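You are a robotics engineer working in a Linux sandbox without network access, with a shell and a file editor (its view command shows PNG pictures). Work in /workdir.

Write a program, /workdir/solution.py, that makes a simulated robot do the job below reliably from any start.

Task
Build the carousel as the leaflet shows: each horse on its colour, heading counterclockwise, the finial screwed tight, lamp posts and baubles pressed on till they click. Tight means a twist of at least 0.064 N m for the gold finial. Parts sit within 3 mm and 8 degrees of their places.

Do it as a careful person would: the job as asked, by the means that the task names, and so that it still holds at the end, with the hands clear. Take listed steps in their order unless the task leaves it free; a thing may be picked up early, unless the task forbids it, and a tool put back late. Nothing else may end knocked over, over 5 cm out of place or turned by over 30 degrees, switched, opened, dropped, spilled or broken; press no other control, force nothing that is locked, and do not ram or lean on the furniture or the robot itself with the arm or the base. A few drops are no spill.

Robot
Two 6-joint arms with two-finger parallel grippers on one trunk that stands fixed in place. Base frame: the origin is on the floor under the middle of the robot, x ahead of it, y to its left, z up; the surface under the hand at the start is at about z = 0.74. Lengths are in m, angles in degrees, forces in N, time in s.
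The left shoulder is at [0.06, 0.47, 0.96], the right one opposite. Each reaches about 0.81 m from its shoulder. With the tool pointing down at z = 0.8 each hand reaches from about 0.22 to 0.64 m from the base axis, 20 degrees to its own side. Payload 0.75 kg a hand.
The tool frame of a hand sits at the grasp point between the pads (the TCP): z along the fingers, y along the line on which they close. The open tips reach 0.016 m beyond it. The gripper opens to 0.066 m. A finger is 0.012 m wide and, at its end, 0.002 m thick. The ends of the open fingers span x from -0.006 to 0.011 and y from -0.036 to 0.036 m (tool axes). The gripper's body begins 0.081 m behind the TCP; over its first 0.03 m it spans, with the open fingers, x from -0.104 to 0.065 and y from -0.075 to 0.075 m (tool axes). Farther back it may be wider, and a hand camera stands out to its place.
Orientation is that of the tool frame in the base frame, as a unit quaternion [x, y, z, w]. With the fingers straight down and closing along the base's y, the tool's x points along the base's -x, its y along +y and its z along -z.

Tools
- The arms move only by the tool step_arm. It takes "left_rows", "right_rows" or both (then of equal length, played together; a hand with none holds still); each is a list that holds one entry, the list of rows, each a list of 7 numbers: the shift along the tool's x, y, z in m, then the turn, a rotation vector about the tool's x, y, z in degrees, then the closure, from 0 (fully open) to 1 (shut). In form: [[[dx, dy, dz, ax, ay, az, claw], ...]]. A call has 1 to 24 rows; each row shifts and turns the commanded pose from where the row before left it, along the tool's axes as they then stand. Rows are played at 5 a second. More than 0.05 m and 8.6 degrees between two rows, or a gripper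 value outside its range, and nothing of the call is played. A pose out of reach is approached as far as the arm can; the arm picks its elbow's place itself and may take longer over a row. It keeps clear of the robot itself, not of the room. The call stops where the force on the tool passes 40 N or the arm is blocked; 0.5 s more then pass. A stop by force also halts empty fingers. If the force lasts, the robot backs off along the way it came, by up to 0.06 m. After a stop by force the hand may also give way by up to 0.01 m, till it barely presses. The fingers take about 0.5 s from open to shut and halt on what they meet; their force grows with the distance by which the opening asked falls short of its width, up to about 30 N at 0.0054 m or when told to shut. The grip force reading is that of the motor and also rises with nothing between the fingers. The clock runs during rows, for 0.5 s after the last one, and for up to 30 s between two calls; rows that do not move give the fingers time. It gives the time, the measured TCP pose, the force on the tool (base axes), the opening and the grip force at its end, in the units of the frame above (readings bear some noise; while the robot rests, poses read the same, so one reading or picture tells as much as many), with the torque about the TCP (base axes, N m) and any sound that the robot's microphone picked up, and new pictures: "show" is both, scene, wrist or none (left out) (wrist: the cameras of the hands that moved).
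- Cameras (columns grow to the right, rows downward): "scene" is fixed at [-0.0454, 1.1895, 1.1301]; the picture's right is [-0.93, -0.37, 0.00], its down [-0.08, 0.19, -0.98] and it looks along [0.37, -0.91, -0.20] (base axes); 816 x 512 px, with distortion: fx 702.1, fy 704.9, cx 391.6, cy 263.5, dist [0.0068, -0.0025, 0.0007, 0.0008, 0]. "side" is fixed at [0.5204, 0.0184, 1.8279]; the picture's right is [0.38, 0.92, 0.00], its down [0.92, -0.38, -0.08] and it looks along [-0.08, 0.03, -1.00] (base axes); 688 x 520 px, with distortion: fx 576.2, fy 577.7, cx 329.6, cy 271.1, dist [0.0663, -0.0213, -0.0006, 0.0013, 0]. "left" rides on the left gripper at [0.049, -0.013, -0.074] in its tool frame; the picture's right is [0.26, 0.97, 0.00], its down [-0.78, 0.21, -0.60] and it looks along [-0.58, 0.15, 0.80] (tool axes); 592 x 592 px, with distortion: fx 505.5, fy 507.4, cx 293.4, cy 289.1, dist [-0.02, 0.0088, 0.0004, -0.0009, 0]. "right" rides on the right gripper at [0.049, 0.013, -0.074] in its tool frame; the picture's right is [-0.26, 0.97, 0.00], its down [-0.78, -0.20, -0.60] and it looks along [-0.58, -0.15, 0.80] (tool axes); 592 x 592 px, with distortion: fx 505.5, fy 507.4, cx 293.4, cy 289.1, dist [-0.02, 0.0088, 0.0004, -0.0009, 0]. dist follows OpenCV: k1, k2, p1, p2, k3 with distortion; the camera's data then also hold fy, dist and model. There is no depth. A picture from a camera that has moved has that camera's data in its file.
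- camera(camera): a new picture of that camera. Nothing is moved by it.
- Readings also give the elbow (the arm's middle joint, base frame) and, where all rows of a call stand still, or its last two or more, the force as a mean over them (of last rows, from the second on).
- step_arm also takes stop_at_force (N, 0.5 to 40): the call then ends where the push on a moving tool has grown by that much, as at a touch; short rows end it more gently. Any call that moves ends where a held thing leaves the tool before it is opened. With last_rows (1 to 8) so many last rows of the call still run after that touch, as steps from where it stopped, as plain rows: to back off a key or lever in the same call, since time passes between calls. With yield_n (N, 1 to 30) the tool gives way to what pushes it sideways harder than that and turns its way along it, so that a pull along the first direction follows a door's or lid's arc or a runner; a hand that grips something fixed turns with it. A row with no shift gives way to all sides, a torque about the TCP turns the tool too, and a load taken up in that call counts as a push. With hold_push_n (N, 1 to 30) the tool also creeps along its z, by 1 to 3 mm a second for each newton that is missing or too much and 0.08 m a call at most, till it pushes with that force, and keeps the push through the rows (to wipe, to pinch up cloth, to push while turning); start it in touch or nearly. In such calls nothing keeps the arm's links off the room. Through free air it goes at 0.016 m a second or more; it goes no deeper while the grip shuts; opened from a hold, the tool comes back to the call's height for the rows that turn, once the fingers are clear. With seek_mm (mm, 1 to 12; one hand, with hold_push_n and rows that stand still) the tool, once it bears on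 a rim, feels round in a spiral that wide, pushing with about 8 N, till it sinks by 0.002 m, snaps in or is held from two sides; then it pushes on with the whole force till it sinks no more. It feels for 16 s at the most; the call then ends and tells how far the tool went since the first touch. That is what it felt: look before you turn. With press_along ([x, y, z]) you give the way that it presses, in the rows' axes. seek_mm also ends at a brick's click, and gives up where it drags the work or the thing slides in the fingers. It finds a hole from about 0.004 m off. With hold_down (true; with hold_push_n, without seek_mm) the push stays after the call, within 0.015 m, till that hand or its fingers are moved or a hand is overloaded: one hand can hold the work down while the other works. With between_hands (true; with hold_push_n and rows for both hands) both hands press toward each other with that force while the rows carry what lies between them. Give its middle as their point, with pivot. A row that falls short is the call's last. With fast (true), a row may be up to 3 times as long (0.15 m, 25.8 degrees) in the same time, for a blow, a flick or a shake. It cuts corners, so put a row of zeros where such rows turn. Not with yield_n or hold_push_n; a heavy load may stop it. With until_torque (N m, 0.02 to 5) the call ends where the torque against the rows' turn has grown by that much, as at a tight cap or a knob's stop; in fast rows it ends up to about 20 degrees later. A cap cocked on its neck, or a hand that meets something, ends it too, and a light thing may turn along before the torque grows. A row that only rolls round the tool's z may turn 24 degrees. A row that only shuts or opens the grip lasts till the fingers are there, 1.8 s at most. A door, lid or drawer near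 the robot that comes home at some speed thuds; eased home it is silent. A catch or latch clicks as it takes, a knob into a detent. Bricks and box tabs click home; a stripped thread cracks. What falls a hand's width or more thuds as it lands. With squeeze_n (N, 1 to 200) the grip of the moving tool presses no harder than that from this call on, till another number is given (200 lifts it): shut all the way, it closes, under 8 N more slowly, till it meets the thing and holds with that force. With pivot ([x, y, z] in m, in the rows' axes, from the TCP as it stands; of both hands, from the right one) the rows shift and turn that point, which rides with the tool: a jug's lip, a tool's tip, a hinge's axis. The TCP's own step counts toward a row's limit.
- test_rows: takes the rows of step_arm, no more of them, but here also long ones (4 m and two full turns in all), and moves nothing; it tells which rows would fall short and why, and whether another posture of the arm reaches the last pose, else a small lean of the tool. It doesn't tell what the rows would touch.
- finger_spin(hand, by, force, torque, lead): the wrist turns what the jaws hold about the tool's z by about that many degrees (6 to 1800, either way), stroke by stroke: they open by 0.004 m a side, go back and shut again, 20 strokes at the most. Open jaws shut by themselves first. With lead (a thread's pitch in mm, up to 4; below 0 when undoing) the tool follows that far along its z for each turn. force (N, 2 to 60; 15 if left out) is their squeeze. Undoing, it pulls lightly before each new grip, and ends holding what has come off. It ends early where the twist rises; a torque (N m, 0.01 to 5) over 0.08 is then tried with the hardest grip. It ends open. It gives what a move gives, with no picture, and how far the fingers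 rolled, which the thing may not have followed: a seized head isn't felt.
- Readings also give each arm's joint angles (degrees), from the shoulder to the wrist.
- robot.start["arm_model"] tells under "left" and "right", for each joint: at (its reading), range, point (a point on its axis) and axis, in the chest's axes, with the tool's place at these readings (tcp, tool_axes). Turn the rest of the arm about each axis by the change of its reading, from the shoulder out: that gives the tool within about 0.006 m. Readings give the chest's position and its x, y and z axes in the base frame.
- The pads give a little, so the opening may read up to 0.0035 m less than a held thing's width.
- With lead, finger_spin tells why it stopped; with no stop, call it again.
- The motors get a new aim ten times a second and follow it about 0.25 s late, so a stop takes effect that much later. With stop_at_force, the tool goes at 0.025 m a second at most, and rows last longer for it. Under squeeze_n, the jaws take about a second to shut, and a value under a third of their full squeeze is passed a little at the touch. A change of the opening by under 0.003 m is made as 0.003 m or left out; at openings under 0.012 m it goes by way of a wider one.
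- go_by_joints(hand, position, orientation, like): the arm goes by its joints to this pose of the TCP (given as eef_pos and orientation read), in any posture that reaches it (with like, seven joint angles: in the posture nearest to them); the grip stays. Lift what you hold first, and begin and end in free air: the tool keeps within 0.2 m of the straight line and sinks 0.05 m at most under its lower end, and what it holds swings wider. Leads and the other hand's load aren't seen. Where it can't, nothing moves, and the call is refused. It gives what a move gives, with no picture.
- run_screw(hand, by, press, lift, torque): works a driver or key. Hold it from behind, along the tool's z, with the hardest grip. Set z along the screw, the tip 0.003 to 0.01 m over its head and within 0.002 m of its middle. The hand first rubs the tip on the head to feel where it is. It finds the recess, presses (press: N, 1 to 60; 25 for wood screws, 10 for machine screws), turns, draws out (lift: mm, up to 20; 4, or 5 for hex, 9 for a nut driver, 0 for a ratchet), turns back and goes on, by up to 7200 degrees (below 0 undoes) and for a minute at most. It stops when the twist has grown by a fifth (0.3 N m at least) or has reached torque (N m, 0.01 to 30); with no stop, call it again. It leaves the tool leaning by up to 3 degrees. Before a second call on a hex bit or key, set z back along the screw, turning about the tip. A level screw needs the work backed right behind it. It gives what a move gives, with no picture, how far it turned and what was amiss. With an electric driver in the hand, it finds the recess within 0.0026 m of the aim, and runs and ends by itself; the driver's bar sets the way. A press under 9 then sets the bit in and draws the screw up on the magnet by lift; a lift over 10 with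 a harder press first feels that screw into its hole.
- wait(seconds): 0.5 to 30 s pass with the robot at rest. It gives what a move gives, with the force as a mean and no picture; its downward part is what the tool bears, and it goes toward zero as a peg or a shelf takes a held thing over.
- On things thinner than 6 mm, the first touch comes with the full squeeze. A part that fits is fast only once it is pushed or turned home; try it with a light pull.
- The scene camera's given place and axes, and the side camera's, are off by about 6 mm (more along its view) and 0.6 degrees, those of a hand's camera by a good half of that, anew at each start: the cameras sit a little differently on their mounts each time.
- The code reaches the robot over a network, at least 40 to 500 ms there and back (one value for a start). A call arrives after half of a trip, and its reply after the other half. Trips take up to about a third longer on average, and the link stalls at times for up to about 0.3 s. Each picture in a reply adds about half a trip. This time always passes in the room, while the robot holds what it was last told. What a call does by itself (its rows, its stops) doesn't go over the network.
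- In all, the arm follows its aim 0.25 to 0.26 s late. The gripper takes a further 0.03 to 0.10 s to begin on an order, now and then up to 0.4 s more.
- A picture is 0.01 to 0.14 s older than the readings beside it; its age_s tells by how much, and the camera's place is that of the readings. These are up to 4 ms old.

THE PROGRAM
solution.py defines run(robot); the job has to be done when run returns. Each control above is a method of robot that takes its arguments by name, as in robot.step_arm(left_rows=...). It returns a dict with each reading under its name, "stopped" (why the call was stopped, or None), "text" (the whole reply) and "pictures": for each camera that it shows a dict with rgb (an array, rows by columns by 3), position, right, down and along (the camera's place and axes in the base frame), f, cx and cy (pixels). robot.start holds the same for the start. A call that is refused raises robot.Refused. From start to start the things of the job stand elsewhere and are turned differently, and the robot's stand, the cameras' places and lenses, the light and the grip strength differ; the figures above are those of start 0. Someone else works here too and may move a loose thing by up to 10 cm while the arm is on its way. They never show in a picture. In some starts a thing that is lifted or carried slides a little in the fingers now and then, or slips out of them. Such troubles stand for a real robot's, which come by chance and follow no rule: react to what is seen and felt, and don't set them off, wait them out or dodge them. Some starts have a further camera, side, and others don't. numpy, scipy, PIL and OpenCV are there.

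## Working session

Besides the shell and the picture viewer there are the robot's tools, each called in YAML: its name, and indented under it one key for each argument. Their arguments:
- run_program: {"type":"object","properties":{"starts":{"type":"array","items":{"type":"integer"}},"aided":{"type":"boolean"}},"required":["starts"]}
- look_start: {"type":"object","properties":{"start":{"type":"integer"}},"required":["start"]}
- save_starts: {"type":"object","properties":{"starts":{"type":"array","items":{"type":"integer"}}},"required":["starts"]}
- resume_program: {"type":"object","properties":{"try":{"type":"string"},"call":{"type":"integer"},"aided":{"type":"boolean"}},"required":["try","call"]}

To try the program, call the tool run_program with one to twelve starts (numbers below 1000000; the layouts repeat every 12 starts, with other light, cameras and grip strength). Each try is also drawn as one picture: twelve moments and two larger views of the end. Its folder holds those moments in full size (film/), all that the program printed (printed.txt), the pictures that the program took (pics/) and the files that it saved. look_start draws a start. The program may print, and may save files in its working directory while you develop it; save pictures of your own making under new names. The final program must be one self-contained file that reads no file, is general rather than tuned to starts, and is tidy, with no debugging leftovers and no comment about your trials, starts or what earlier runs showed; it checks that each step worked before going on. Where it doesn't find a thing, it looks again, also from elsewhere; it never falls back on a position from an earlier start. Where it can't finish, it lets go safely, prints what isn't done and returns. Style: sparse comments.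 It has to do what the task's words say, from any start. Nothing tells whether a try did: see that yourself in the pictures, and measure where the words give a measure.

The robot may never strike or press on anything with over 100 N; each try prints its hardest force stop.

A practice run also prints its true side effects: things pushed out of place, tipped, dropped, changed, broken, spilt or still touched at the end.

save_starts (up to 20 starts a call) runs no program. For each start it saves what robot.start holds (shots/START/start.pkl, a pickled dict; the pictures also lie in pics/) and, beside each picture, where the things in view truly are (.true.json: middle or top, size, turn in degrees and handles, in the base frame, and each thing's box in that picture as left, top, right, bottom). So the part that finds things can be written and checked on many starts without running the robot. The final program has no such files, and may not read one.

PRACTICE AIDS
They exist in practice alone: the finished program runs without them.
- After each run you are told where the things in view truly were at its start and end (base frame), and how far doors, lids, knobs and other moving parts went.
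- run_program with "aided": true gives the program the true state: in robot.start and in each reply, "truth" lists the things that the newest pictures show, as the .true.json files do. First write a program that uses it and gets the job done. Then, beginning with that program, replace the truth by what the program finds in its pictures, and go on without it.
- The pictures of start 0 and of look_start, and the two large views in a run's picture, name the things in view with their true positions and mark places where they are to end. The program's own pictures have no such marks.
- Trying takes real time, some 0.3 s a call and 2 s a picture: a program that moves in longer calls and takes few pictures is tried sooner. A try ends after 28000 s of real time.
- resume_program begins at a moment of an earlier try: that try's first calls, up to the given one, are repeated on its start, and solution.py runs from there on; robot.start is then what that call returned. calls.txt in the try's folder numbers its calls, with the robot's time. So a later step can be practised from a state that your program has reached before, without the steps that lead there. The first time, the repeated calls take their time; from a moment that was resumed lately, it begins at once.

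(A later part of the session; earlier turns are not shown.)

```bash
cd /workdir; cat src/30_vision.py src/40_arm.py
```

```text
# ---------------------------------------------------------------- pictures

# Colour and its share, then middle and spread of log(r/g), log(b/g) and log brightness, with the tray as neutral grey.
SHADES = np.array([
    (WOOD, 0.75, 0.15, -0.28, 0.58, 0.03, 0.035, 0.12),
    (WOOD, 0.25, 0.17, -0.31, 0.25, 0.03, 0.04, 0.3),
    (GREY, 0.8, 0, 0, 0.03, 0.025, 0.025, 0.15),
    (GREY, 0.2, 0.02, -0.02, -0.3, 0.03, 0.035, 0.2),
    (GOLD, 0.12, 0.12, -0.55, 0.6, 0.08, 0.15, 0.15),
    (GOLD, 0.55, 0.29, -0.8, 0.2, 0.05, 0.12, 0.3),
    (GOLD, 0.33, 0.4, -1, 0.05, 0.07, 0.18, 0.3),
    (WHITE, 0.35, 0.04, -0.16, 0.62, 0.03, 0.04, 0.15),
    (WHITE, 0.4, 0.01, -0.05, 0.65, 0.03, 0.04, 0.13),
    (WHITE, 0.25, 0.08, -0.16, 0.2, 0.05, 0.06, 0.25),
    (PURPLE, 1, 0.31, 0.55, 0.2, 0.06, 0.1, 0.35),
    (TEAL, 1, -0.7, -0.1, 0.1, 0.25, 0.05, 0.35),
    (PINK, 1, 0.62, 0.2, 0.45, 0.1, 0.08, 0.3),
    (BLACK, 1, 0.08, -0.11, -0.95, 0.06, 0.06, 0.3),
])
WOOD_TINT = np.array([0.56, 0.4, 0.12])
HUE_BINS, LIGHT_BINS = 0.25 * np.sinh(np.linspace(-2.7, 2, 70)), np.linspace(-1.8, 1, 26)


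def colour_odds():
    """The odds of each colour for every bin of the three features."""
    features = combos(HUE_BINS, HUE_BINS, LIGHT_BINS).T
    odds = np.zeros((HOLE + 1, len(features)), np.float32)
    for colour, share, *row in SHADES:
        off = (((features - row[:3]) / row[3:]) ** 2).sum(1)
        odds[int(colour)] += share * (1 + off / 8) ** -5.5 / np.prod(row[3:])
    odds[OTHER] += 0.5
    odds /= odds.sum(0)
    odds[PALE] = odds[WHITE] + odds[GREY]
    return odds


ODDS = colour_odds()


def cast(origin, rays, scene):
    """For each ray: distance, colour and index of the first of the scene's (shape, pose) pairs that it meets."""
    far = np.full(len(rays), np.inf)
    colour, which = np.full(len(rays), -1), np.full(len(rays), -1)
    for index, (shape, pose) in enumerate(scene):
        eye, own = (origin - pose[:3, 3]) @ pose[:3, :3], rays @ pose[:3, :3]
        near = np.flatnonzero(norm(np.cross(own, shape.middle - eye), axis=1) < shape.radius)
        corners = shape.corners - eye
        front = (corners[:, 0] * shape.normals).sum(1) < -1e-9
        if not len(near) or not front.any():
            continue
        a, b, c = corners[front].transpose(1, 0, 2)
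        volume = (a * np.cross(b, c)).sum(1, keepdims=True)
        u, v, w = (np.float32(own[near]) @ np.float32(np.cross(p, q) / volume).T for p, q in ((b, c), (c, a), (a, b)))
        closeness = np.where(np.minimum(np.minimum(u, v), w) >= -1e-4, u + v + w, 0)
        first = closeness.argmax(1)
        distance = 1 / (closeness[np.arange(len(near)), first] + 1e-9)
        nearer = distance < np.minimum(far[near], 10)
        hit = near[nearer]
        far[hit], colour[hit], which[hit] = distance[nearer], shape.colours[front][first[nearer]], index
    return far, colour, which


def ground(points):
    """Height of the table, the tray or the deck under these points."""
    x, y = points[..., 0], points[..., 1]
    on_tray = (x > TRAY_LOW[0]) & (x < TRAY_HIGH[0]) & (y > TRAY_LOW[1]) & (y < TRAY_HIGH[1])
    return np.where(x * x + y * y < DECK_RADIUS ** 2, 0, np.where(on_tray, TRAY_Z, TABLE_Z))


class View:
    """One picture, freed of distortion, with the pose of its camera."""

    def __init__(self, picture):
        self.focal = np.array([picture["f"], picture.get("fy", picture["f"])])
        self.centre = np.array([picture["cx"], picture["cy"]])
        lens = np.array([[self.focal[0], 0, self.centre[0]], [0, self.focal[1], self.centre[1]], [0, 0, 1]])
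        self.rgb = cv2.undistort(picture["rgb"], lens, np.array(picture.get("dist", np.zeros(5)), float))
        self.size = np.array(self.rgb.shape[1::-1])
        u, _, vt = np.linalg.svd(np.c_[picture["right"], picture["down"], picture["along"]])
        self.read = frame(u @ vt, picture["position"])
        self.pose = self.read
        self.shades = self.covered = None
        self.screens = []

    def project(self, points):
        local = (points - self.pose[:3, 3]) @ self.pose[:3, :3]
        return local[..., :2] / np.maximum(local[..., 2:], 1e-3) * self.focal + self.centre

    def rays(self, pixels):
        flat = (np.asarray(pixels, float) - self.centre) / self.focal
        return unit(np.concatenate([flat, np.ones(flat.shape[:-1] + (1,))], -1)) @ self.pose[:3, :3].T

    def on_level(self, pixels, z):
        rays = self.rays(pixels)
        return self.pose[:3, 3] + rays * (z - self.pose[2, 3]) / np.minimum(rays[..., 2:], -1e-3)

    def holds(self, pixels, margin=2):
        return ((pixels > margin) & (pixels < self.size - 1 - margin)).all(-1)

    def white_point(self):
        """Log colour of the tray in this picture's light, judged from the tray and table in view."""
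        pixels = combos(range(8, self.size[0], 10), range(8, self.size[1], 10)).T.astype(int)
        shade = np.log(self.rgb[pixels[:, 1], pixels[:, 0]] + 6.0)
        points = self.on_level(pixels, TRAY_Z)
        bare = (np.abs(points[:, :2] - (-0.05, 0)) < (0.24, 0.55)).all(1) & (shade.max(1) > 4.2)
        warmth = shade[:, 0] - shade[:, 2]
        tray = bare & (ground(points) == TRAY_Z) & (warmth < 0.25) & (norm(points[:, :2], axis=1) > 0.1)
        table = bare & (ground(points) == TABLE_Z) & (warmth > 0.25) & (shade[:, 0] < np.log(256))
        votes = np.r_[shade[tray], shade[table] - WOOD_TINT]
        return np.median(votes, 0) if len(votes) > 150 else None

    def features(self, white):
        shade = np.log(cv2.GaussianBlur(np.float32(self.rgb), (0, 0), 0.8) + 6) - np.float32(white)
        return np.dstack([shade[..., 0] - shade[..., 1], shade[..., 2] - shade[..., 1], shade.max(2)])

    def classify(self, white):
        bins = [np.searchsorted((edges[1:] + edges[:-1]) / 2, feature)
                for edges, feature in zip((HUE_BINS, HUE_BINS, LIGHT_BINS), np.moveaxis(self.features(white), 2, 0))]
        self.shades = np.int32((bins[0] * len(HUE_BINS) + bins[1]) * len(LIGHT_BINS) + bins[2])

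    def index(self, pixels):
        index = np.clip(pixels + 0.5, 0, self.size - 1).astype(int)
        return index[..., 1], index[..., 0]

    def share(self, pixels, colours):
        """How surely each pixel has the given colour."""
        return ODDS[colours, self.shades[self.index(pixels)]]

    def cover(self, things):
        """Marks where these (shape, pose) pairs and the fingers stand in the picture."""
        self.covered = np.zeros(self.rgb.shape[:2], np.uint8)
        for shape, pose in [*things, *self.screens]:
            corners = apply(pose, shape.corners)
            facing = ((self.pose[:3, 3] - corners[:, 0]) * (shape.normals @ pose[:3, :3].T)).sum(1) > 0
            ahead = ((corners - self.pose[:3, 3]) @ self.pose[:3, 2]).max(1) > 0.01
            if self.holds(self.project(corners), -200).any():
                for triangle in np.int32(np.clip(self.project(corners[facing & ahead]), -3e4, 3e4)):
                    cv2.fillConvexPoly(self.covered, triangle, 1)
        self.covered = cv2.dilate(self.covered, np.ones((3, 3), np.uint8))

    def shows(self, pixels):
        return self.holds(pixels) & (self.covered[self.index(pixels)] == 0)

    def outline(self, shape, pose, others=(), pitch=5):
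        """Points on the visible edges of a shape: place, picture normal and the colours behind and ahead."""
        eye = self.pose[:3, 3]
        facing = (((eye - pose[:3, 3]) @ pose[:3, :3] - shape.corners[:, 0]) * shape.normals).sum(1) > 0
        a, b = facing[shape.sides.T]
        ends = apply(pose, shape.edges[(a != b) | (a & shape.marked)].reshape(-1, 3)).reshape(-1, 2, 3)
        ends = ends[((ends - eye) @ self.pose[:3, 2] > 0.01).any(1)]
        reach = np.maximum(norm(ends.mean(1) - eye, axis=1), 0.03)
        across = norm(np.cross(ends[:, 1] - ends[:, 0], unit(ends.mean(1) - eye)), axis=1)
        marks = np.r_[0, np.cumsum(across / reach * self.focal[0])]
        along = np.arange(pitch / 2, marks[-1], max(pitch, marks[-1] / 700))
        edge = np.searchsorted(marks, along) - 1
        step = ends[edge, 1] - ends[edge, 0]
        points = ends[edge, 0] + step * ((along - marks[edge]) / np.diff(marks)[edge])[:, None]
        pixels = self.project(points)
        tangents = unit(self.project(points + unit(step) * 1e-4) - pixels)
        normals = tangents[:, ::-1] * (1, -1)
        inside = self.holds(pixels, 5)
        points, pixels, normals = points[inside], pixels[inside], normals[inside]
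        scene = [(shape, pose), *others, *self.screens]
        rays = self.rays(np.r_[pixels - 1.2 * normals, pixels + 1.2 * normals])
        far, colour, which = (v.reshape(2, -1) for v in cast(eye, rays, scene))
        depth = norm(points - eye, axis=1)
        own = (which == 0) & (np.abs(far - depth) < 0.004 + 0.012 * depth)
        clear = (far > depth - 0.002) | own
        keep = own.any(0) & clear.all(0) & (colour[0] != colour[1])
        colour = np.where((which == 0) | (colour == colour[::-1]), colour, -1)
        keep &= ((colour >= 0) & (colour != OTHER)).any(0)
        return points[keep], normals[keep], colour[:, keep]

    def match(self, points, normals, colours, reach):
        """Looks along each normal for the edge; gives its pixel and a weight from 0 to 1."""
        steps = np.arange(-reach - 4, reach + 4.1)
        pixels = self.project(points)
        line = pixels[:, None] + normals[:, None] * steps[:, None]
        aside = normals[:, None, ::-1] * (1, -1)
        profile = np.log(6 + sum(cv2.remap(self.rgb, np.float32(line + k * aside), None, cv2.INTER_LINEAR)
                                 / 3 for k in (-1.2, 0, 1.2)))
        linear = np.exp(profile)
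        slope = linear[:, 2:] - linear[:, :-2]
        slope = norm(slope, axis=2) + norm(slope - slope.mean(2, keepdims=True), axis=2)
        strength = slope[:, 3:-3]

        def sides(values):
            n = len(steps) - 8
            return ((values[:, 1:1 + n] + values[:, 2:2 + n]) / 2, (values[:, 6:6 + n] + values[:, 7:7 + n]) / 2)

        fit = np.zeros_like(strength)
        light = sides(profile.mean(2))
        for side, colour in enumerate(colours):
            found = sides(self.share(line, np.maximum(colour, 0)[:, None]))
            contrast = np.where((colour == HOLE)[:, None], np.clip(3 * (light[1 - side] - light[side]), 0, 1),
                                found[side] * (1 - found[1 - side]))
            fit = np.maximum(fit, contrast * ((colour >= 0) & (colour != OTHER))[:, None])
        dark = np.maximum(*sides(self.share(line, BLACK))) * ~np.isin(colours, (BLACK, HOLE, OTHER)).any(0)[:, None]
        peak = (strength >= slope[:, 2:-4]) & (strength > slope[:, 4:-2]) & self.holds(line[:, 4:-4])
        merit = peak * (0.08 + 0.92 * fit) * (1 - 0.9 * dark) * np.minimum(strength / 25, 1)
        best = (merit * np.sqrt(strength) * np.exp(-0.7 * (steps[4:-4] / reach) ** 2)).argmax(1)
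        rows = np.arange(len(points))
        before, top, after = (slope[rows, best + 3 + k] for k in (-1, 0, 1))
        offset = steps[best + 4] + np.clip(0.5 * (before - after) / (before - 2 * top + after - 1e-6), -1, 1)
        return pixels + normals * offset[:, None], merit[rows, best]

    def slopes(self, points, normals, about):
        """How far each point moves along its picture normal per nudge of its body about a point."""
        local = (points - self.pose[:3, 3]) @ self.pose[:3, :3]
        pull = normals * self.focal / local[:, 2:]
        pull = np.c_[pull, -(pull * local[:, :2]).sum(1) / local[:, 2]] @ self.pose[:3, :3].T
        return np.c_[pull, np.cross(points - about, pull)]

    def evidence(self, shape, pose, others, reach, about, pitch=5):
        """Normal equations for a nudge of the shape, and how many of its edge points were seen and met."""
        points, normals, colours = self.outline(shape, pose, others, pitch)
        if len(points) < 4:
            return np.zeros((0, 6)), np.zeros(0), np.zeros(0)
        found, weight = self.match(points, normals, colours, reach)
        return self.slopes(points, normals, about), ((found - self.project(points)) * normals).sum(1), weight


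def solve(slopes, offsets, weights, stiffness, pull, reach):
    """Robust least squares for a nudge; the prior has this stiffness and wants the nudge `pull`."""
    nudge, noise = np.zeros(6), max(0.5, reach / 5)
    for scale in (4, 2.5, 1.5, 1):
        w = weights / (1 + ((offsets - slopes @ nudge) / (noise * scale)) ** 2) ** 2 / noise ** 2 / 4
        firmness = slopes.T @ (w[:, None] * slopes) + stiffness
        nudge = np.linalg.solve(firmness, slopes.T @ (w * offsets) + stiffness @ pull)
    return nudge, firmness


def fit_shape(shape, pose, views, prior, others=(), reaches=(8, 5, 3, 2)):
    """Fits a pose to the edges in the views. prior(pose) gives a stiffness and the nudge that it wants.

    Returns the pose, the share of edge points that were met, their number, and the pose's stiffness."""
    for reach in reaches:
        about = apply(pose, shape.middle[None])[0]
        slopes, offsets, weights = (np.concatenate(v) for v in zip(*(
            view.evidence(shape, pose, others, reach, about) for view in views)))
        nudge, firmness = solve(slopes, offsets, weights, *prior(pose), reach)
        pose = shift(*about) @ twist(nudge) @ shift(*-about) @ pose
    met = np.minimum(2 * weights, 1) / (1 + ((offsets - slopes @ nudge) / 1.2) ** 4)
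    return pose, met.sum() / (len(met) + 3), len(met), firmness


# ---------------------------------------------------------------- arms

UPPER_ARM, FOREARM, HAND = np.array([0.06, 0, 0.3]), 0.3, 0.1997
JOINT_LOW = np.array([-175, -104, 2, -175, -105, -175]) * DEG
JOINT_HIGH = np.array([175, 70, 178, 175, 126, 175]) * DEG
FULL_OPENING = 66 * MM
FRICTION = np.array([0.26, 0.85, 0.42, 0.15, 0.18, 0.3]) * DEG
COMPLIANCE = np.array([0.38, 0.29, 0.25, 0.5, 0.34, 1.75]) * DEG
JITTER = np.array([0.08, 0.2, 0.25, 0.3, 0.25, 0.3]) * DEG
RUNWAY, SHOULDER = 9 * MM, np.eye(6)[1]
PARKED = np.array([0, -17, 110, 0, 85, 0]) * DEG
WORKPLACE = shift(0.52, 0, 0.79)
# Spread of the joint zeros, of the camera on its bracket and of the shoulder's place beside the deck.
ERROR_SPREAD = np.r_[[2.5 * DEG] * 6, [3.5 * MM] * 3, [0.4 * DEG] * 3, 0.05, 0.05, 0.012, 0.7 * DEG, 0.7 * DEG, 3 * DEG]
READING_SPREAD = np.r_[[0.15 * MM] * 3, [0.045 * DEG] * 3]


def links(q):
    """Frames of the upper arm, the forearm and the tool, seen from the shoulder."""
    q = np.moveaxis(q, -1, 0)
    upper = turn(Z, q[0]) @ turn(Y, q[1])
    fore = upper @ shift(*UPPER_ARM) @ turn(Y, q[2])
    return upper, fore, fore @ shift(z=FOREARM) @ turn(Z, q[3]) @ turn(Y, q[4]) @ turn(Z, q[5]) @ shift(z=HAND)


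def angles(tool, near=None):
    """The joint angles of tool poses seen from the shoulder, with the wrist posture nearest to `near`."""
    wrist = tool[..., :3, 3] - HAND * tool[..., :3, 2]
    span, upper = norm(wrist, axis=-1), norm(UPPER_ARM)
    waist = np.arctan2(wrist[..., 1], wrist[..., 0])
    slope = np.arccos(wrist[..., 2] / span)
    lift = slope - np.arccos(np.clip((upper ** 2 + span ** 2 - FOREARM ** 2) / (2 * upper * span), -1, 1))
    droop = slope + np.arccos(np.clip((FOREARM ** 2 + span ** 2 - upper ** 2) / (2 * FOREARM * span), -1, 1))
    lift = lift - np.arctan2(UPPER_ARM[0], UPPER_ARM[2])
    rest = turn(Y, -droop) @ turn(Z, -waist) @ tool
    q = np.stack([waist, lift, droop - lift, np.arctan2(rest[..., 1, 2], rest[..., 0, 2]),
                  np.arccos(np.clip(rest[..., 2, 2], -1, 1)), np.arctan2(rest[..., 2, 1], -rest[..., 2, 0])], -1)
    flipped = wrap(q * (1, 1, 1, 1, -1, 1) + (0, 0, 0, np.pi, 0, np.pi))
    if near is None:
        flip = np.abs(q[..., 3]) > 110 * DEG
    else:
        flip = np.abs(wrap(flipped - near)).sum(-1) < np.abs(wrap(q - near)).sum(-1)
    return np.where(flip[..., None], flipped, q)


def sag(q):
    """How far the soft joints hang beyond their command under the arm's own weight."""
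    upper, fore, tool = links(q)
    hand = 0.1 * tool[..., :3, 2] - 0.03 * tool[..., :3, 0]
    outward = np.stack([np.cos(q[..., 0]), np.sin(q[..., 0]), 0 * q[..., 0]], -1)
    elbow, forearm, reach = ((v * outward).sum(-1) for v in (fore[..., :3, 3], FOREARM * fore[..., :3, 2], hand))
    moment = np.cross(hand, (0, 0, -1))
    pitch = (fore @ turn(Z, q[..., 3]))[..., :3, 1]
    return DEG * np.stack([0 * elbow, 3.8 * elbow + 1.5 * forearm + 0.5 * reach, 1.9 * forearm + 1.5 * reach,
                           4 * (moment * fore[..., :3, 2]).sum(-1), 2.5 * (moment * pitch).sum(-1),
                           5 * (moment * tool[..., :3, 2]).sum(-1)], -1)


def jacobian(q, point):
    """Shift and turn of a point on the tool (in tool axes) per radian of each joint."""
    poses = links(q + 1e-6 * np.eye(7, 6, -1))[2] @ shift(*point)
    return np.array([gap(poses[0], pose) for pose in poses[1:]]).T / 1e-6


def strain(q):
    """A cost for awkward postures, infinite where the arm cannot work."""
    room = np.minimum(q - JOINT_LOW, JOINT_HIGH - q).min(-1) / DEG
    bend, pitch = q[..., 2] / DEG, np.abs(q[..., 4]) / DEG
    cost = sum(most * np.clip((soft - value) / (soft - hard), 0, None) ** 2 + np.where(value < hard, np.inf, 0)
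               for value, hard, soft, most in ((room, 5, 14, 1), (bend, 29, 52, 1.5), (pitch, 13, 40, 3)))
    return cost + np.where(np.abs(q[..., 0]) > 100 * DEG, np.inf, 0)


class Arm:
    """One arm: its calibration against the deck and its moves. Joint angles q are as read."""

    def __init__(self, robot, side):
        self.robot, self.side = robot, side
        sign = 1 if side == "right" else -1
        self.signs = np.array([sign, 1, 1, sign, 1, sign])
        self.shoulder = shift(*np.add(robot.start["chest position"], robot.start["arm_model"][side]["point"][1]))
        self.whites, self.sounds = [], []
        self.note(robot.start)
        self.aim, self.bias, self.claw = self.q - sag(self.q), np.zeros(6), 0.0
        self.bracket = inv(self.shoulder @ links(self.q)[2]) @ View(robot.start["pictures"][side]).read
        self.stand = inv(WORKPLACE) @ self.shoulder
        self.errors, self.sightings = np.zeros(18), []
        self.part = self.hold = self.run = None

    def note(self, reply):
        def read(name):
            return np.array(reply[f"{self.side}_{name}"], float)

        tool = frame(Rotation.from_quat(read("orientation")).as_matrix(), read("eef_pos"))
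        self.q = angles(inv(self.shoulder) @ tool, np.delete(read("joint angles"), 2) * DEG * self.signs)
        self.wrench, self.opening = np.r_[read("contact_force"), read("moment")], float(read("opening"))
        self.reply = reply
        self.sounds += [str(reply["heard"])] if reply.get("heard") else []

    @property
    def base(self):
        return self.stand @ twist(self.errors[12:])

    @property
    def mount(self):
        return self.bracket @ twist(self.errors[6:12])

    def tool(self, q=None):
        return self.base @ links((self.q if q is None else q) + self.errors[:6])[2]

    def held(self):
        return self.tool() @ self.hold

    def joints(self, tool, near=None):
        return angles(inv(self.base) @ tool, near) - self.errors[:6]

    def cameras(self, q, errors):
        return self.stand @ twist(errors[12:]) @ links(q + errors[:6])[2] @ self.bracket @ twist(errors[6:12])

    def calibrate(self, q, camera, firmness):
        """Takes in one more measured camera pose and fits the arm's errors to all of them."""
        spread = inv(firmness) + np.diag(READING_SPREAD ** 2)
        self.sightings.append((q, camera, np.linalg.cholesky(inv(spread)).T))
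        qs, cameras, weights = (np.array(v) for v in zip(*self.sightings))

        def misses(errors):
            return (weights @ gap(cameras, self.cameras(qs, errors))[..., None])[..., 0]

        trust = np.ones(len(qs))
        for _ in range(5):
            now = misses(self.errors)
            slopes = np.stack([misses(self.errors + step) - now for step in 1e-5 * np.diag(ERROR_SPREAD)], -1) / 1e-5
            slopes, now = (slopes * trust[:, None, None]).reshape(-1, 18), (now * trust[:, None]).ravel()
            self.errors = self.errors - ERROR_SPREAD * np.linalg.solve(
                slopes.T @ slopes + np.eye(18), slopes.T @ now + self.errors / ERROR_SPREAD)
            trust = 1 / np.sqrt(1 + (misses(self.errors) ** 2).sum(1) / 40)
        return norm(misses(self.errors)[-1])

    def swing(self, q):
        """Goes by the joints, straight to this posture."""
        aim = q - sag(q) + FRICTION * np.clip((q - self.q) / FRICTION, -1, 1)
        tool = self.shoulder @ links(aim)[2]
        try:
            self.note(self.robot.go_by_joints(hand=self.side, position=tool[:3, 3].tolist(),
                                              orientation=Rotation.from_matrix(tool[:3, :3]).as_quat().tolist(),
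                                              like=np.insert(aim * self.signs / DEG, 2, 0).tolist()))
        except self.robot.Refused:
            return False
        self.aim, self.bias = aim, np.zeros(6)
        self.resume()
        return True

    def resume(self):
        """After a stop, the command stands at the measured pose."""
        if self.reply["stopped"]:
            self.aim = self.q

    def play(self, aims, opening=None, **options):
        """Plays these commanded postures, one a row; False if the robot stopped on the way."""
        if opening is not None:
            self.claw = float(np.clip(1 - opening / FULL_OPENING, 0, 1))
        path = [self.aim]
        for aim in aims:
            step = gap(*links(np.array([path[-1], aim]))[2])
            pieces = int(max(norm(step[:3]) / 0.04, norm(step[3:]) / (7 * DEG))) + 1
            path += list(np.linspace(path[-1], aim, pieces + 1)[1:])
        tools = links(np.array(path))[2]
        rows = [[*(untwist(inv(a) @ b) / (1, 1, 1, DEG, DEG, DEG)).tolist(), self.claw] for a, b in zip(tools, tools[1:])]
        for first in range(0, len(rows), 24):
            self.note(self.robot.step_arm(**{f"{self.side}_rows": [rows[first:first + 24]]}, **options))
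            self.aim = path[min(first + 24, len(rows))]
            self.resume()
            if self.reply["stopped"]:
                return False
        return True

    def rest(self, rows=1, opening=None, **options):
        return self.play([self.aim] * rows, opening, **options)

    def course(self, tools, pace):
        """Commands that take the tool straight through these poses, allowing for sag and friction."""
        aims, start, q = [], self.tool(), self.q
        drag = np.clip((self.aim - self.bias - q + sag(q)) / FRICTION, -1, 1)
        for tool in tools:
            step = gap(start, tool)
            count = int(max(norm(step[:3]) / pace, norm(step[3:]) / (5 * DEG))) + 1
            for share in np.arange(1, count + 1) / count:
                before, q = q, self.joints(nudged(start, step * share), q)
                drag = np.clip(drag + (q - before) / (0.06 * DEG), -1, 1)
                aims.append(q - sag(q) + FRICTION * drag + self.bias)
            start = tool
        return aims

    def glide(self, *tools, pace=0.02, **options):
        return self.play(self.course(tools, pace), **options)

    def slacken(self, **options):
        """Takes all push off the tool."""
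        return self.play([self.q - sag(self.q)], **options)

    def motions(self, point):
        """How a point of the tool moves per radian of each joint."""
        return self.base[:3, :3] @ jacobian(self.q + self.errors[:6], point)[:3]

    def give(self, force, point):
        """The change of command that makes a point of the tool push with this force."""
        return COMPLIANCE * (force @ self.motions(point))

    def land(self, tool, **options):
        """Rises and comes down on this pose with every joint sliding, so that friction acts alike each time."""
        q, drag = self.joints(tool, self.q), FRICTION * np.sign(self.run)
        here, there = self.q - sag(self.q) - drag, q - sag(q) + self.bias
        top = there - drag - 2 * self.run
        end = there + drag
        return self.play([here, here - self.run / 2, top, top, end - 1.5 * self.run, end - self.run, end, end], **options)

    def poise(self, tool, point, tolerance, tries=4):
        """Lands on a pose in free air till a point of the tool is near enough, learning how far the joints fall short."""
        q, place = self.joints(tool, self.q), tool @ shift(*point)
        tops = [nudged(place, np.r_[0, 0, RUNWAY, tilt]) for tilt in combos(*[(-0.7 * DEG, 0, 0.7 * DEG)] * 3).T]
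        runs = q - self.joints(np.array(tops) @ shift(*-point), q)
        self.run = runs[(np.abs(runs) / JITTER).min(1).argmax()]
        for attempt in range(tries):
            self.land(tool)
            miss = apply(self.tool(), [point])[0] - place[:3, 3]
            self.bias = self.bias + (q - self.q) / (1 + attempt / 2)
            if norm(miss) < tolerance:
                break
        return miss

    def bear(self, tool, point, force, **options):
        """Goes on down to a pose, and there pushes with about this force."""
        aims = self.course([tool], 4 * MM)
        return self.play(aims + [aims[-1] + self.give(force * DOWN, point)] * 2, **options)

    def locate(self, view):
        """Gives a view of this arm its camera's pose and the fingers that stand in it."""
        tool = self.tool(view.q)
        view.pose = tool @ self.mount
        view.screens = [(FINGER, tool @ shift(y=view.opening / 2)), (FINGER_MATE, tool @ shift(y=-view.opening / 2))]

    def look(self):
        self.rest(show="wrist")
        view = View(self.reply["pictures"][self.side])
        view.arm, view.q, view.opening = self, self.q, self.opening
        self.locate(view)
        white = view.white_point()
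        if white is not None and self.part is None:
            self.whites.append(white)
        view.classify(np.median(self.whites or [(4.9, 4.85, 4.8)], 0))
        return view
```

```bash
cd /workdir; cat src/50_room.py src/60_deck.py src/62_parts.py
```

```text
# ---------------------------------------------------------------- room to move

CELL = 1.5 * MM
CORNER = np.array([-0.45, -0.8])
FLOOR_PLAN = CORNER + CELL * np.moveaxis(np.mgrid[:600, :1068], 0, -1)
TRAVEL_MARGINS = np.array([3, 10, 20]) * MM
JOINT_WEIGHTS = np.array([1, 1, 0.8, 0.35, 0.35, 0.2])


def hand_points():
    """Points on a fingertip, on the rest of that finger and on the hand's body, in tool axes."""
    body = prism(oblong(-20, 22, -77, 77), -98, -72, BLACK) + prism(oblong(20, 64, -25, 25), -93, -69, BLACK)
    body += prism(oblong(-113, -65, -22, 22), -134, -98, BLACK) + prism(oblong(-65, 20, -25, 25), -130, -90, BLACK)
    body += lathe([(38, -240), (38, -130, BLACK)], 12)
    tip = np.r_[FINGER.vertices, FINGER.points]
    finger = np.r_[FINGER.vertices, Shape([(c / MM, BLACK) for c in FINGER.corners], 9).points]
    return tip[tip[:, 2] > -8 * MM], finger[finger[:, 2] <= -8 * MM], Shape(body, 15)


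TIP_POINTS, FINGER_POINTS, BODY = hand_points()
BODY_POINTS = BODY.points
SLEEVE = Shape(lathe([(0, 0), (40, 0, BLACK), (40, 330), (0, 330)], 8), 22)


def limbs(arm):
    """The (shape, pose) pairs of an arm from the elbow on."""
    _, fore, tool = (arm.base @ link for link in links(arm.q + arm.errors[:6]))
    return [(FINGER, tool @ shift(y=arm.opening / 2)), (FINGER_MATE, tool @ shift(y=-arm.opening / 2)), (BODY, tool),
            (SLEEVE, fore)]


def burden(arm):
    return [(arm.part.shape, arm.tool() @ arm.hold)] if arm.part else []


def cells(points):
    return np.clip(((points[..., :2] - CORNER) / CELL + 0.5).astype(int), 0, np.array(FLOOR_PLAN.shape[:2]) - 1)


def stamp(heights, shape, pose):
    """Raises the height map to cover a shape."""
    points = apply(pose, np.r_[shape.points, shape.vertices])
    np.maximum.at(heights, tuple(cells(points).T), points[:, 2])


class Terrain:
    """A height map of everything that the hands must stay clear of, and the things that hang above it."""

    def __init__(self, heights, things=(), hanging=()):
        self.heights, self.widened = heights.copy(), {}
        for shape, pose in things:
            stamp(self.heights, shape, pose)
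        self.hanging = hanging and cKDTree(np.concatenate([apply(pose, shape.points[:600]) for shape, pose in hanging]))

    def height(self, points, margin):
        size = 2 * round(margin / CELL) + 1
        if size not in self.widened:
            self.widened[size] = cv2.dilate(self.heights, cv2.getStructuringElement(cv2.MORPH_ELLIPSE, (size, size)))
        index = cells(points)
        return self.widened[size][index[..., 0], index[..., 1]]

    def headroom(self, poses, points, margin):
        """For each pose, the least height of its points over all that lies within the margin of them."""
        rooms = [np.zeros(0)]
        for first in range(0, len(poses), 400):
            placed_points = apply(np.float32(poses[first:first + 400]), np.float32(points))
            rooms.append((placed_points[..., 2] - self.height(placed_points, margin)).min(1))
        return np.concatenate(rooms)

    def clears(self, tools, opening, extra=0.0):
        """Whether the hand is free at each of these poses; extra widens its margins."""
        free = np.ones(len(tools), bool)
        for points, margin, lift in ((TIP_POINTS, 1.5 * MM, -1.5 * MM), (FINGER_POINTS, 3 * MM, 0)):
            points = points + (0, opening / 2, 0)
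            free[free] = self.headroom(tools[free], np.r_[points, points * (1, -1, 1)], margin + extra) > lift
        free[free] = self.headroom(tools[free], BODY_POINTS, 9 * MM + extra) > 5 * MM + extra
        return free

    def passes(self, arm, postures, margin):
        """Whether the hand and its load keep this far from everything in each posture."""
        fingers = np.r_[FINGER.vertices, FINGER_POINTS] + (0, arm.opening / 2, 0)
        points = np.r_[fingers, fingers * (1, -1, 1), BODY_POINTS]
        if arm.part:
            points = np.r_[points, apply(arm.hold, arm.part.shape.points[:400])]
        tools = arm.tool(postures)
        free = (self.headroom(tools, points, margin) > margin) & self.spares(arm, postures)
        if self.hanging:
            sleeves = arm.base @ links(postures[free] + arm.errors[:6])[1]
            limb = np.concatenate([apply(tools[free], points[::2]), apply(sleeves, SLEEVE.points)], 1)
            free[free] = np.isinf(self.hanging.query(limb, distance_upper_bound=margin + 12 * MM)[0]).all(1)
        return free

    def spares(self, arm, postures):
        """Whether the forearm is free in each posture."""
        return self.headroom(arm.base @ links(postures + arm.errors[:6])[1], SLEEVE.points, 15 * MM) > 5 * MM


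def detours(arm, q):
    """Postures above and behind this one."""
    lifted = q - np.array([6, 14, 26])[:, None] * DEG * SHOULDER
    backed = arm.joints(shift(z=np.array([0.01, 0.04, 0.06])) @ arm.tool(q) @ shift(z=np.array([-0.04, -0.04, -0.1])), q)
    return np.r_[lifted, backed, [np.r_[q[0], PARKED[1:5], q[5]]]]


def travel(arm, goal, terrain):
    """Takes the arm to a posture by its joints, round what is in the way; False if it is stopped."""
    def level(postures):
        return sum(terrain.passes(arm, postures, margin) for margin in TRAVEL_MARGINS)

    def blocked(a, b):
        path = np.linspace(a, b, 3 + int(norm((b - a) * JOINT_WEIGHTS) / (1.2 * DEG)))
        from_ends = norm(arm.tool(path)[:, None, :3, 3] - arm.tool(ends)[:, :3, 3], axis=2)
        needed = np.minimum((end_levels + np.maximum(from_ends // (20 * MM) - 1, -0.5)).min(1), len(TRAVEL_MARGINS))
        return (level(path) < np.floor(needed)).any()

    ends = np.array([arm.q, goal])
    end_levels = level(ends)
    nodes = np.r_[detours(arm, arm.q), detours(arm, goal)]
    share = RANDOM.uniform(0, 1, (80, 1))
    scatter = RANDOM.normal((0, -12, 0, 0, 0, 0), (14, 14, 20, 25, 25, 25), (80, 6)) * DEG
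    nodes = np.r_[nodes, share * arm.q + (1 - share) * goal + scatter]
    nodes = nodes[np.isfinite(strain(nodes + arm.errors[:6]))]
    nodes = np.r_[ends, nodes[terrain.passes(arm, nodes, TRAVEL_MARGINS[-1])]]
    lengths = norm((nodes - nodes[:, None]) * JOINT_WEIGHTS, axis=2) + 20 * DEG
    here, checked = 0, set()
    for _ in range(300):
        costs, onward = dijkstra(lengths, indices=1, return_predecessors=True)
        if not np.isfinite(costs[here]):
            break
        route = [here]
        while route[-1] != 1:
            route.append(onward[route[-1]])
        a, b = next((leg for leg in zip(route, route[1:]) if leg not in checked), route[:2])
        if (a, b) not in checked:
            checked.add((a, b))
            if not blocked(nodes[a], nodes[b]):
                continue
        elif swing_far(arm, nodes[b]):
            if b == 1 or arm.reply["stopped"]:
                return not arm.reply["stopped"]
            here = b
            continue
        lengths[a, b] = lengths[b, a] = np.inf
    raise Trouble(f"the {arm.side} arm finds no free way")


def swing_far(arm, goal, depth=2):
    """Swings to a posture, by halves where the robot refuses the whole way."""
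    return arm.swing(goal) or depth > 0 and swing_far(arm, (arm.q + goal) / 2, depth - 1) and swing_far(
        arm, goal, depth - 1)


def viewpoints(arm, target, distances, terrain, margin):
    """Postures from which the arm's camera faces the target: the postures, their lines of sight and costs."""
    azimuth, lean, spin, distance = combos(range(0, 360, 30), (8, 22, 36, 50, 64), range(0, 360, 30), distances)
    cameras = turn(Z, azimuth * DEG) @ turn(Y, np.pi - lean * DEG) @ turn(Z, spin * DEG) @ arm.mount
    cameras[:, :3, 3] = target - cameras[:, :3, 2] * distance[:, None]
    q = arm.joints(cameras @ inv(arm.mount))
    cost = strain(q + arm.errors[:6])
    good = np.isfinite(cost)
    good[good] = terrain.passes(arm, q[good], margin)
    return q[good], cameras[good, :3, 2], cost[good]

# ---------------------------------------------------------------- finding the deck

def deck_pattern(yaw, step):
    """Weights for the colours of the deck's top as seen from above, turned by yaw."""
    xy = np.moveaxis(np.mgrid[-26:27, -26:27], 0, -1).reshape(-1, 2) * step
    eye = np.array([0, 0, 2.0])
    colour = cast(eye, unit(np.c_[xy, 0 * xy[:, 0]] - eye), [(DECK, turn(Z, yaw))])[1].reshape(53, 53)
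    top = (colour >= 0) & (colour != HOLE)
    return {c: np.float32((colour == c) / (colour == c).sum() - (c != WOOD) * 2 * (top & (colour != c)) / top.sum())
            for c in (WOOD, PURPLE, TEAL, PINK)}


def spot_deck(view, span, yaws, step=3 * MM):
    """Where the deck's colours fit best, as a pose, or None."""
    half = round(span / step) + 26
    xy = np.moveaxis(np.mgrid[-half:half + 1, -half:half + 1], 0, -1) * step
    pixels = view.project(np.dstack([xy, 0 * xy[..., 0]]))
    maps = {c: np.float32(view.share(pixels, c) * view.holds(pixels)) for c in (WOOD, PURPLE, TEAL, PINK)}
    best, pose = 1.7, None
    for yaw in yaws:
        score = sum(cv2.matchTemplate(maps[c], weights, cv2.TM_CCORR) for c, weights in deck_pattern(yaw, step).items())
        if score.max() > best:
            i, j = np.unravel_index(score.argmax(), score.shape)
            best, pose = score.max(), shift(*xy[i + 26, j + 26]) @ turn(Z, yaw)
    return pose


def sight_deck(view, guess=None, others=()):
    """Measures the camera's pose against the deck and adds it to the arm's calibration."""
    start = np.eye(4) if guess is None else guess
    stiffness = np.diag(np.repeat([1 / 0.02, 1 / (4 * DEG)], 3) ** 2)
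    reaches = (4, 3, 2) if guess is None else (14, 10, 7, 5, 3, 2, 2)
    pose, met, count, firmness = fit_shape(DECK, start, [view], lambda p: (stiffness, gap(p, start)), others, reaches)
    if met < 0.55 or met * count < 40:
        return None
    camera = inv(pose) @ view.pose
    lever = np.eye(6)
    lever[:3, 3:] = -np.cross(camera[:3, 3] - DECK.middle, np.eye(3))
    return camera, lever.T @ (firmness - 0.9 * stiffness) @ lever

# ---------------------------------------------------------------- finding the parts

class Kind:
    """A sort of part. `period` is the turn about its axis after which it is the same (0: round), `rests` are the
    tilts at which it stands or lies, `mouth` is how deep it goes into or onto its place, `grip` is the height and
    width of the piece that the fingers take, and `pinches` are heights, widths and greatest skews of grips that do
    for moving it."""

    def __init__(self, name, shape, colour, period, rests, mouth, grip, pinches=()):
        self.name, self.shape, self.colour = name, shape, colour
        self.period, self.rests, self.mouth = period * DEG, np.array(rests) * DEG, mouth * MM
        self.grip_height, self.width = np.array(grip) * MM
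        self.pinches = np.reshape(pinches, (-1, 3)) * (MM, MM, DEG)


POST = Kind("lamp post", post_shape(), GOLD, 0, (0, 90, 90, 90, 70, 110), 5.3, (34, 13.4),
            [(4, 13.6, 25), (32, 13.4, 25), (38, 13.4, 25)])
BAUBLE = Kind("bauble", bauble_shape(), PURPLE, 0, (0, 83, 83, 83, 50, 130), 4.8, (12.5, 16), [(14.3, 16.3, 90)])
FINIAL = Kind("finial", finial_shape(), GOLD, 0, (0, 86, 86, 108), 8, (8, 24), [(6, 24, 25), (22, 15.6, 30)])
LOWER = Kind("lower column", column_shape(TEAL), TEAL, 90, (0, 90), 10, (43, 34), [(20, 34, 15), (38, 34, 15)])
UPPER = Kind("upper column", column_shape(WHITE), WHITE, 90, (0, 90), 10, (43, 34), [(20, 34, 15), (38, 34, 15)])
CANOPY = Kind("canopy", canopy_shape(), PINK, 90, (0, 0, 8), 54, (38, 30))
HORSES = [Kind(f"{name} horse", horse_shape(colour), colour, 360, (0,), 10, (80, 4))
          for name, colour in zip(("purple", "white", "pink", "teal"), PATCHES)]
SEARCH_ORDER = [CANOPY, HORSES[0], HORSES[2], HORSES[3], LOWER, UPPER, HORSES[1], BAUBLE, FINIAL, POST]
SEARCH_AREA = np.dstack([FLOOR_PLAN, ground(FLOOR_PLAN)])[1::3, 1::3]


def dropped(shape, poses):
    """The poses lowered or raised till the shape touches the ground or the floor of a socket."""
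    points = apply(poses, shape.vertices[::1 + len(shape.vertices) // 90])
    socketed = (norm(poses[:, None, :2, 3] - TRAY_SOCKETS, axis=2).min(1) < 8 * MM) & (poses[:, 2, 2] > 0.99)
    return shift(z=(ground(points) - points[..., 2]).max(1) - SOCKET_DEPTH * socketed) @ poses


def likeness(shape, poses, views, count=90):
    """For each pose, how well the pictures show the shape's colours there and not beside it; 1 at best."""
    owner = shape.owner[:count]
    points, colours = apply(poses, shape.points[:count]), shape.colours[owner]
    normals = shape.normals[owner] @ np.swapaxes(poses[:, :3, :3], 1, 2)
    agreed, seen = np.zeros((2, 2, len(poses)))
    for view in views:
        facing = (unit(view.pose[:3, 3] - points) * normals).sum(-1)
        pixels = view.project(np.array([points, points + 3 * MM * normals]))
        weight = np.clip([3 * facing, 1.6 - 4 * np.abs(facing)], 0, 1) * view.shows(pixels) * (colours < OTHER)
        agreed, seen = agreed + (view.share(pixels, colours) * weight).sum(2), seen + weight.sum(2)
    inside, beside = agreed / (seen + 0.02 * len(owner) * (1 + len(views)))
    return inside - 0.6 * beside


def best_views(point, views, count):
    """The nearest views that show this point."""
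    showing = [v for v in views if v.shows(v.project(point + 0.008 * np.eye(4, 3, -1))).any()]
    return sorted(showing, key=lambda v: norm(v.pose[:3, 3] - point))[:count]


def poll(points, views, colours):
    """The share of the views that show one of these colours at each point."""
    votes, voters = 0, 0.4
    for view in views:
        pixels = view.project(points)
        shown = view.shows(pixels) & (unit(view.pose[:3, 3] - points)[..., 2] > 0.35)
        votes, voters = votes + sum(view.share(pixels, colour) for colour in colours) * shown, voters + shown
    return np.float32(votes / voters)


def disc_mask(radius):
    return cv2.getStructuringElement(cv2.MORPH_ELLIPSE, (2 * radius + 1,) * 2)


def colour_spots(colour, views, area, count):
    """Places above these cells of the search area where the views agree on a colour."""
    points = SEARCH_AREA[area] + np.array([7, 17, 30, 46])[:, None, None] * (0, 0, MM)
    votes = np.zeros((len(points), *area.shape), np.float32)
    votes[:, area] = np.maximum(poll(points, views, [colour]) - 0.5 * poll(points, views, [WOOD, GREY]), 0)
    votes = np.array([cv2.GaussianBlur(layer, (0, 0), 0.6) for layer in votes])
    top = votes.max(0)
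    peaks = (top >= cv2.dilate(top, disc_mask(3))) & (top > 0.12) & area
    return points[votes.argmax(0)[peaks], np.flatnonzero(peaks[area])][np.argsort(-top[peaks])[:count]]


def guess_poses(kind, spot, views, count=400):
    """Resting poses of a part about this spot that look most like the pictures, and the best likeness."""
    shape = kind.shape
    spins = RANDOM.uniform(0, 2 * np.pi, (2, count))
    poses = turn(Z, spins[0]) @ turn(Y, RANDOM.choice(kind.rests, count)) @ turn(Z, spins[1])
    anchors = RANDOM.choice(shape.points[shape.colours[shape.owner] == kind.colour], (count, 2)).mean(1)
    poses[:, :3, 3] = spot - apply(poses, anchors[:, None])[:, 0]
    poses = dropped(shape, poses)
    scores = likeness(shape, poses, views, 50)
    return poses[np.argsort(-scores)[:32]], scores.max()


def climb(shape, poses, views):
    """Slides and turns each pose on the ground toward more likeness, keeping fewer and fewer of them."""
    for size, keep in ((1, 24), (0.8, 16), (0.7, 10), (0.5, 6), (0.35, 4), (0.25, 3)):
        steps = size * RANDOM.normal(0, 1, (3, len(poses), 200 // len(poses)))
        steps[:, :, 0] = 0
        middles = apply(poses, shape.middle[None])
        tries = shift(*steps[:2] * (2.5 * MM + shape.radius / 25)) @ shift(*middles.T).swapaxes(0, 1) @ turn(
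            Z, steps[2] * 7 * MM / shape.radius) @ shift(*-middles.T).swapaxes(0, 1) @ poses[:, None]
        tries = dropped(shape, tries.reshape(-1, 4, 4))
        scores = likeness(shape, tries, views).reshape(len(poses), -1)
        best = np.argsort(-scores.max(1))[:keep]
        poses = tries.reshape(len(poses), -1, 4, 4)[best, scores[best].argmax(1)]
    return poses, scores[best].max(1)


def anchored(kind, start, spread=(5, 5, 5, 10, 10, 10), axes=None):
    """A prior for fit_shape that holds a part near the pose `start`, with this spread in mm and degrees
    along and about the frame `axes`, or about the part's middle."""
    middle = shift(*kind.shape.middle)
    axes = shift(*(start @ middle)[:3, 3]) if axes is None else axes
    spread = np.array(spread) * np.repeat([MM, DEG], 3)

    def prior(pose):
        lever = np.eye(6)
        lever[:3, 3:] = np.cross(axes[:3, 3] - (pose @ middle)[:3, 3], np.eye(3))
        root = np.kron(np.eye(2), axes[:3, :3].T) @ lever / spread[:, None]
        stiffness = root.T @ root
        if not kind.period:
            stiffness[3:, 3:] += 1e6 * np.outer(pose[:3, 2], pose[:3, 2])
        return stiffness, gap(pose @ middle, start @ middle)
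    return prior


def search(kind, views, things, wanted, area):
    """Poses of up to so many parts of a kind, in views that are covered by the things known so far."""
    found, shape = [], kind.shape
    guesses = []
    for spot in colour_spots(kind.colour, views, area, 10 + 3 * wanted):
        near = best_views(spot, views, 5)
        if near:
            guesses.append((*guess_poses(kind, spot, near), near))
    guesses.sort(key=lambda guess: -guess[1])
    fits = []
    for poses, _, near in guesses[:4 + 2 * wanted]:
        poses, scores = climb(shape, poses, near)
        if scores[0] > 0.2:
            starts = [poses[0], *(p for p in poses[1:] if norm(p[:3, 2] - poses[0][:3, 2]) > 0.4)]
            fits += [refine(kind, start, near, things) for start in starts + look_alikes(kind, poses[0])]
    for pose, quality in sorted(fits, key=lambda fit: -fit[1]):
        if len(found) < wanted and quality > 0.35 and not any(overlap(shape, pose, shape, other) for other, _ in found):
            found.append((pose, quality))
    return found


def look_alikes(kind, pose):
    """Poses that are easily taken for this one."""
    if kind in (BAUBLE, FINIAL):
        bulk = np.array([0, 0, 11 * MM if kind is BAUBLE else 7 * MM])
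        turns = np.r_[[np.eye(4)], turn(Z, np.arange(0, 360, 45) * DEG) @ turn(Y, kind.rests[1])]
        return list(dropped(kind.shape, shift(*apply(pose, [bulk])[0]) @ turns @ shift(*-bulk)))
    poses = [pose]
    if kind.period == 90 * DEG:
        poses += [pose @ turn(Z, angle * DEG) for angle in ((45,) if kind is CANOPY else (30, 60))]
    if kind in (LOWER, POST) and abs(pose[2, 2]) < 0.85 or kind in HORSES:
        middle = apply(pose, kind.shape.middle[None])[0]
        poses += [shift(*middle) @ turn(Z, np.pi) @ shift(*-middle) @ p for p in poses]
    return poses[1:]


def refine(kind, start, views, things, prior=None, reaches=(7, 4, 3, 2)):
    """Fits a part's edges; gives the pose and how good it is, from 0 to 1."""
    near = [(shape, pose) for shape, pose in things if norm(pose[:3, 3] - start[:3, 3]) < 0.3]
    pose, met, _, _ = fit_shape(kind.shape, start, views[:4], prior or anchored(kind, start), near, reaches)
    return pose, np.sqrt(met * max(likeness(kind.shape, pose[None], views, 300)[0], 0))


def squared(kind, pose, views, others):
    """A column's pose, turned about its axis till its square ends lie on edges in the pictures."""
    key = Shape([(corners, index % OTHER) for index, (corners, _) in enumerate(key_faces(kind.colour))])
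    poses = pose @ turn(Z, np.arange(-45, 45) * DEG)
    scores = np.zeros(len(poses))
    for view in views:
        shade = cv2.GaussianBlur(np.log(np.float32(view.rgb) + 20), (0, 0), 0.7)
        for index, turned in enumerate(poses):
            points, normals, _ = view.outline(key, turned, [(BARREL, pose), *others], 1.5)
            if len(points):
                a, b = (cv2.remap(shade, np.float32(view.project(points) + k * normals)[None], None, cv2.INTER_LINEAR)[0]
                        for k in (-1, 1))
                scores[index] += (np.sqrt(norm(a - b, axis=1).clip(0, 0.4)) - 0.22).sum()
    return poses[cv2.GaussianBlur(scores[:, None], (0, 0), 1.2).argmax()]


def overlap(shape, pose, other, other_pose):
    """Whether two shapes stand in the same place."""
    distances = cKDTree(apply(other_pose, other.points)).query(apply(pose, shape.points[:200]))[0]
    return (distances < 2.5 * MM).mean() > 0.2
```

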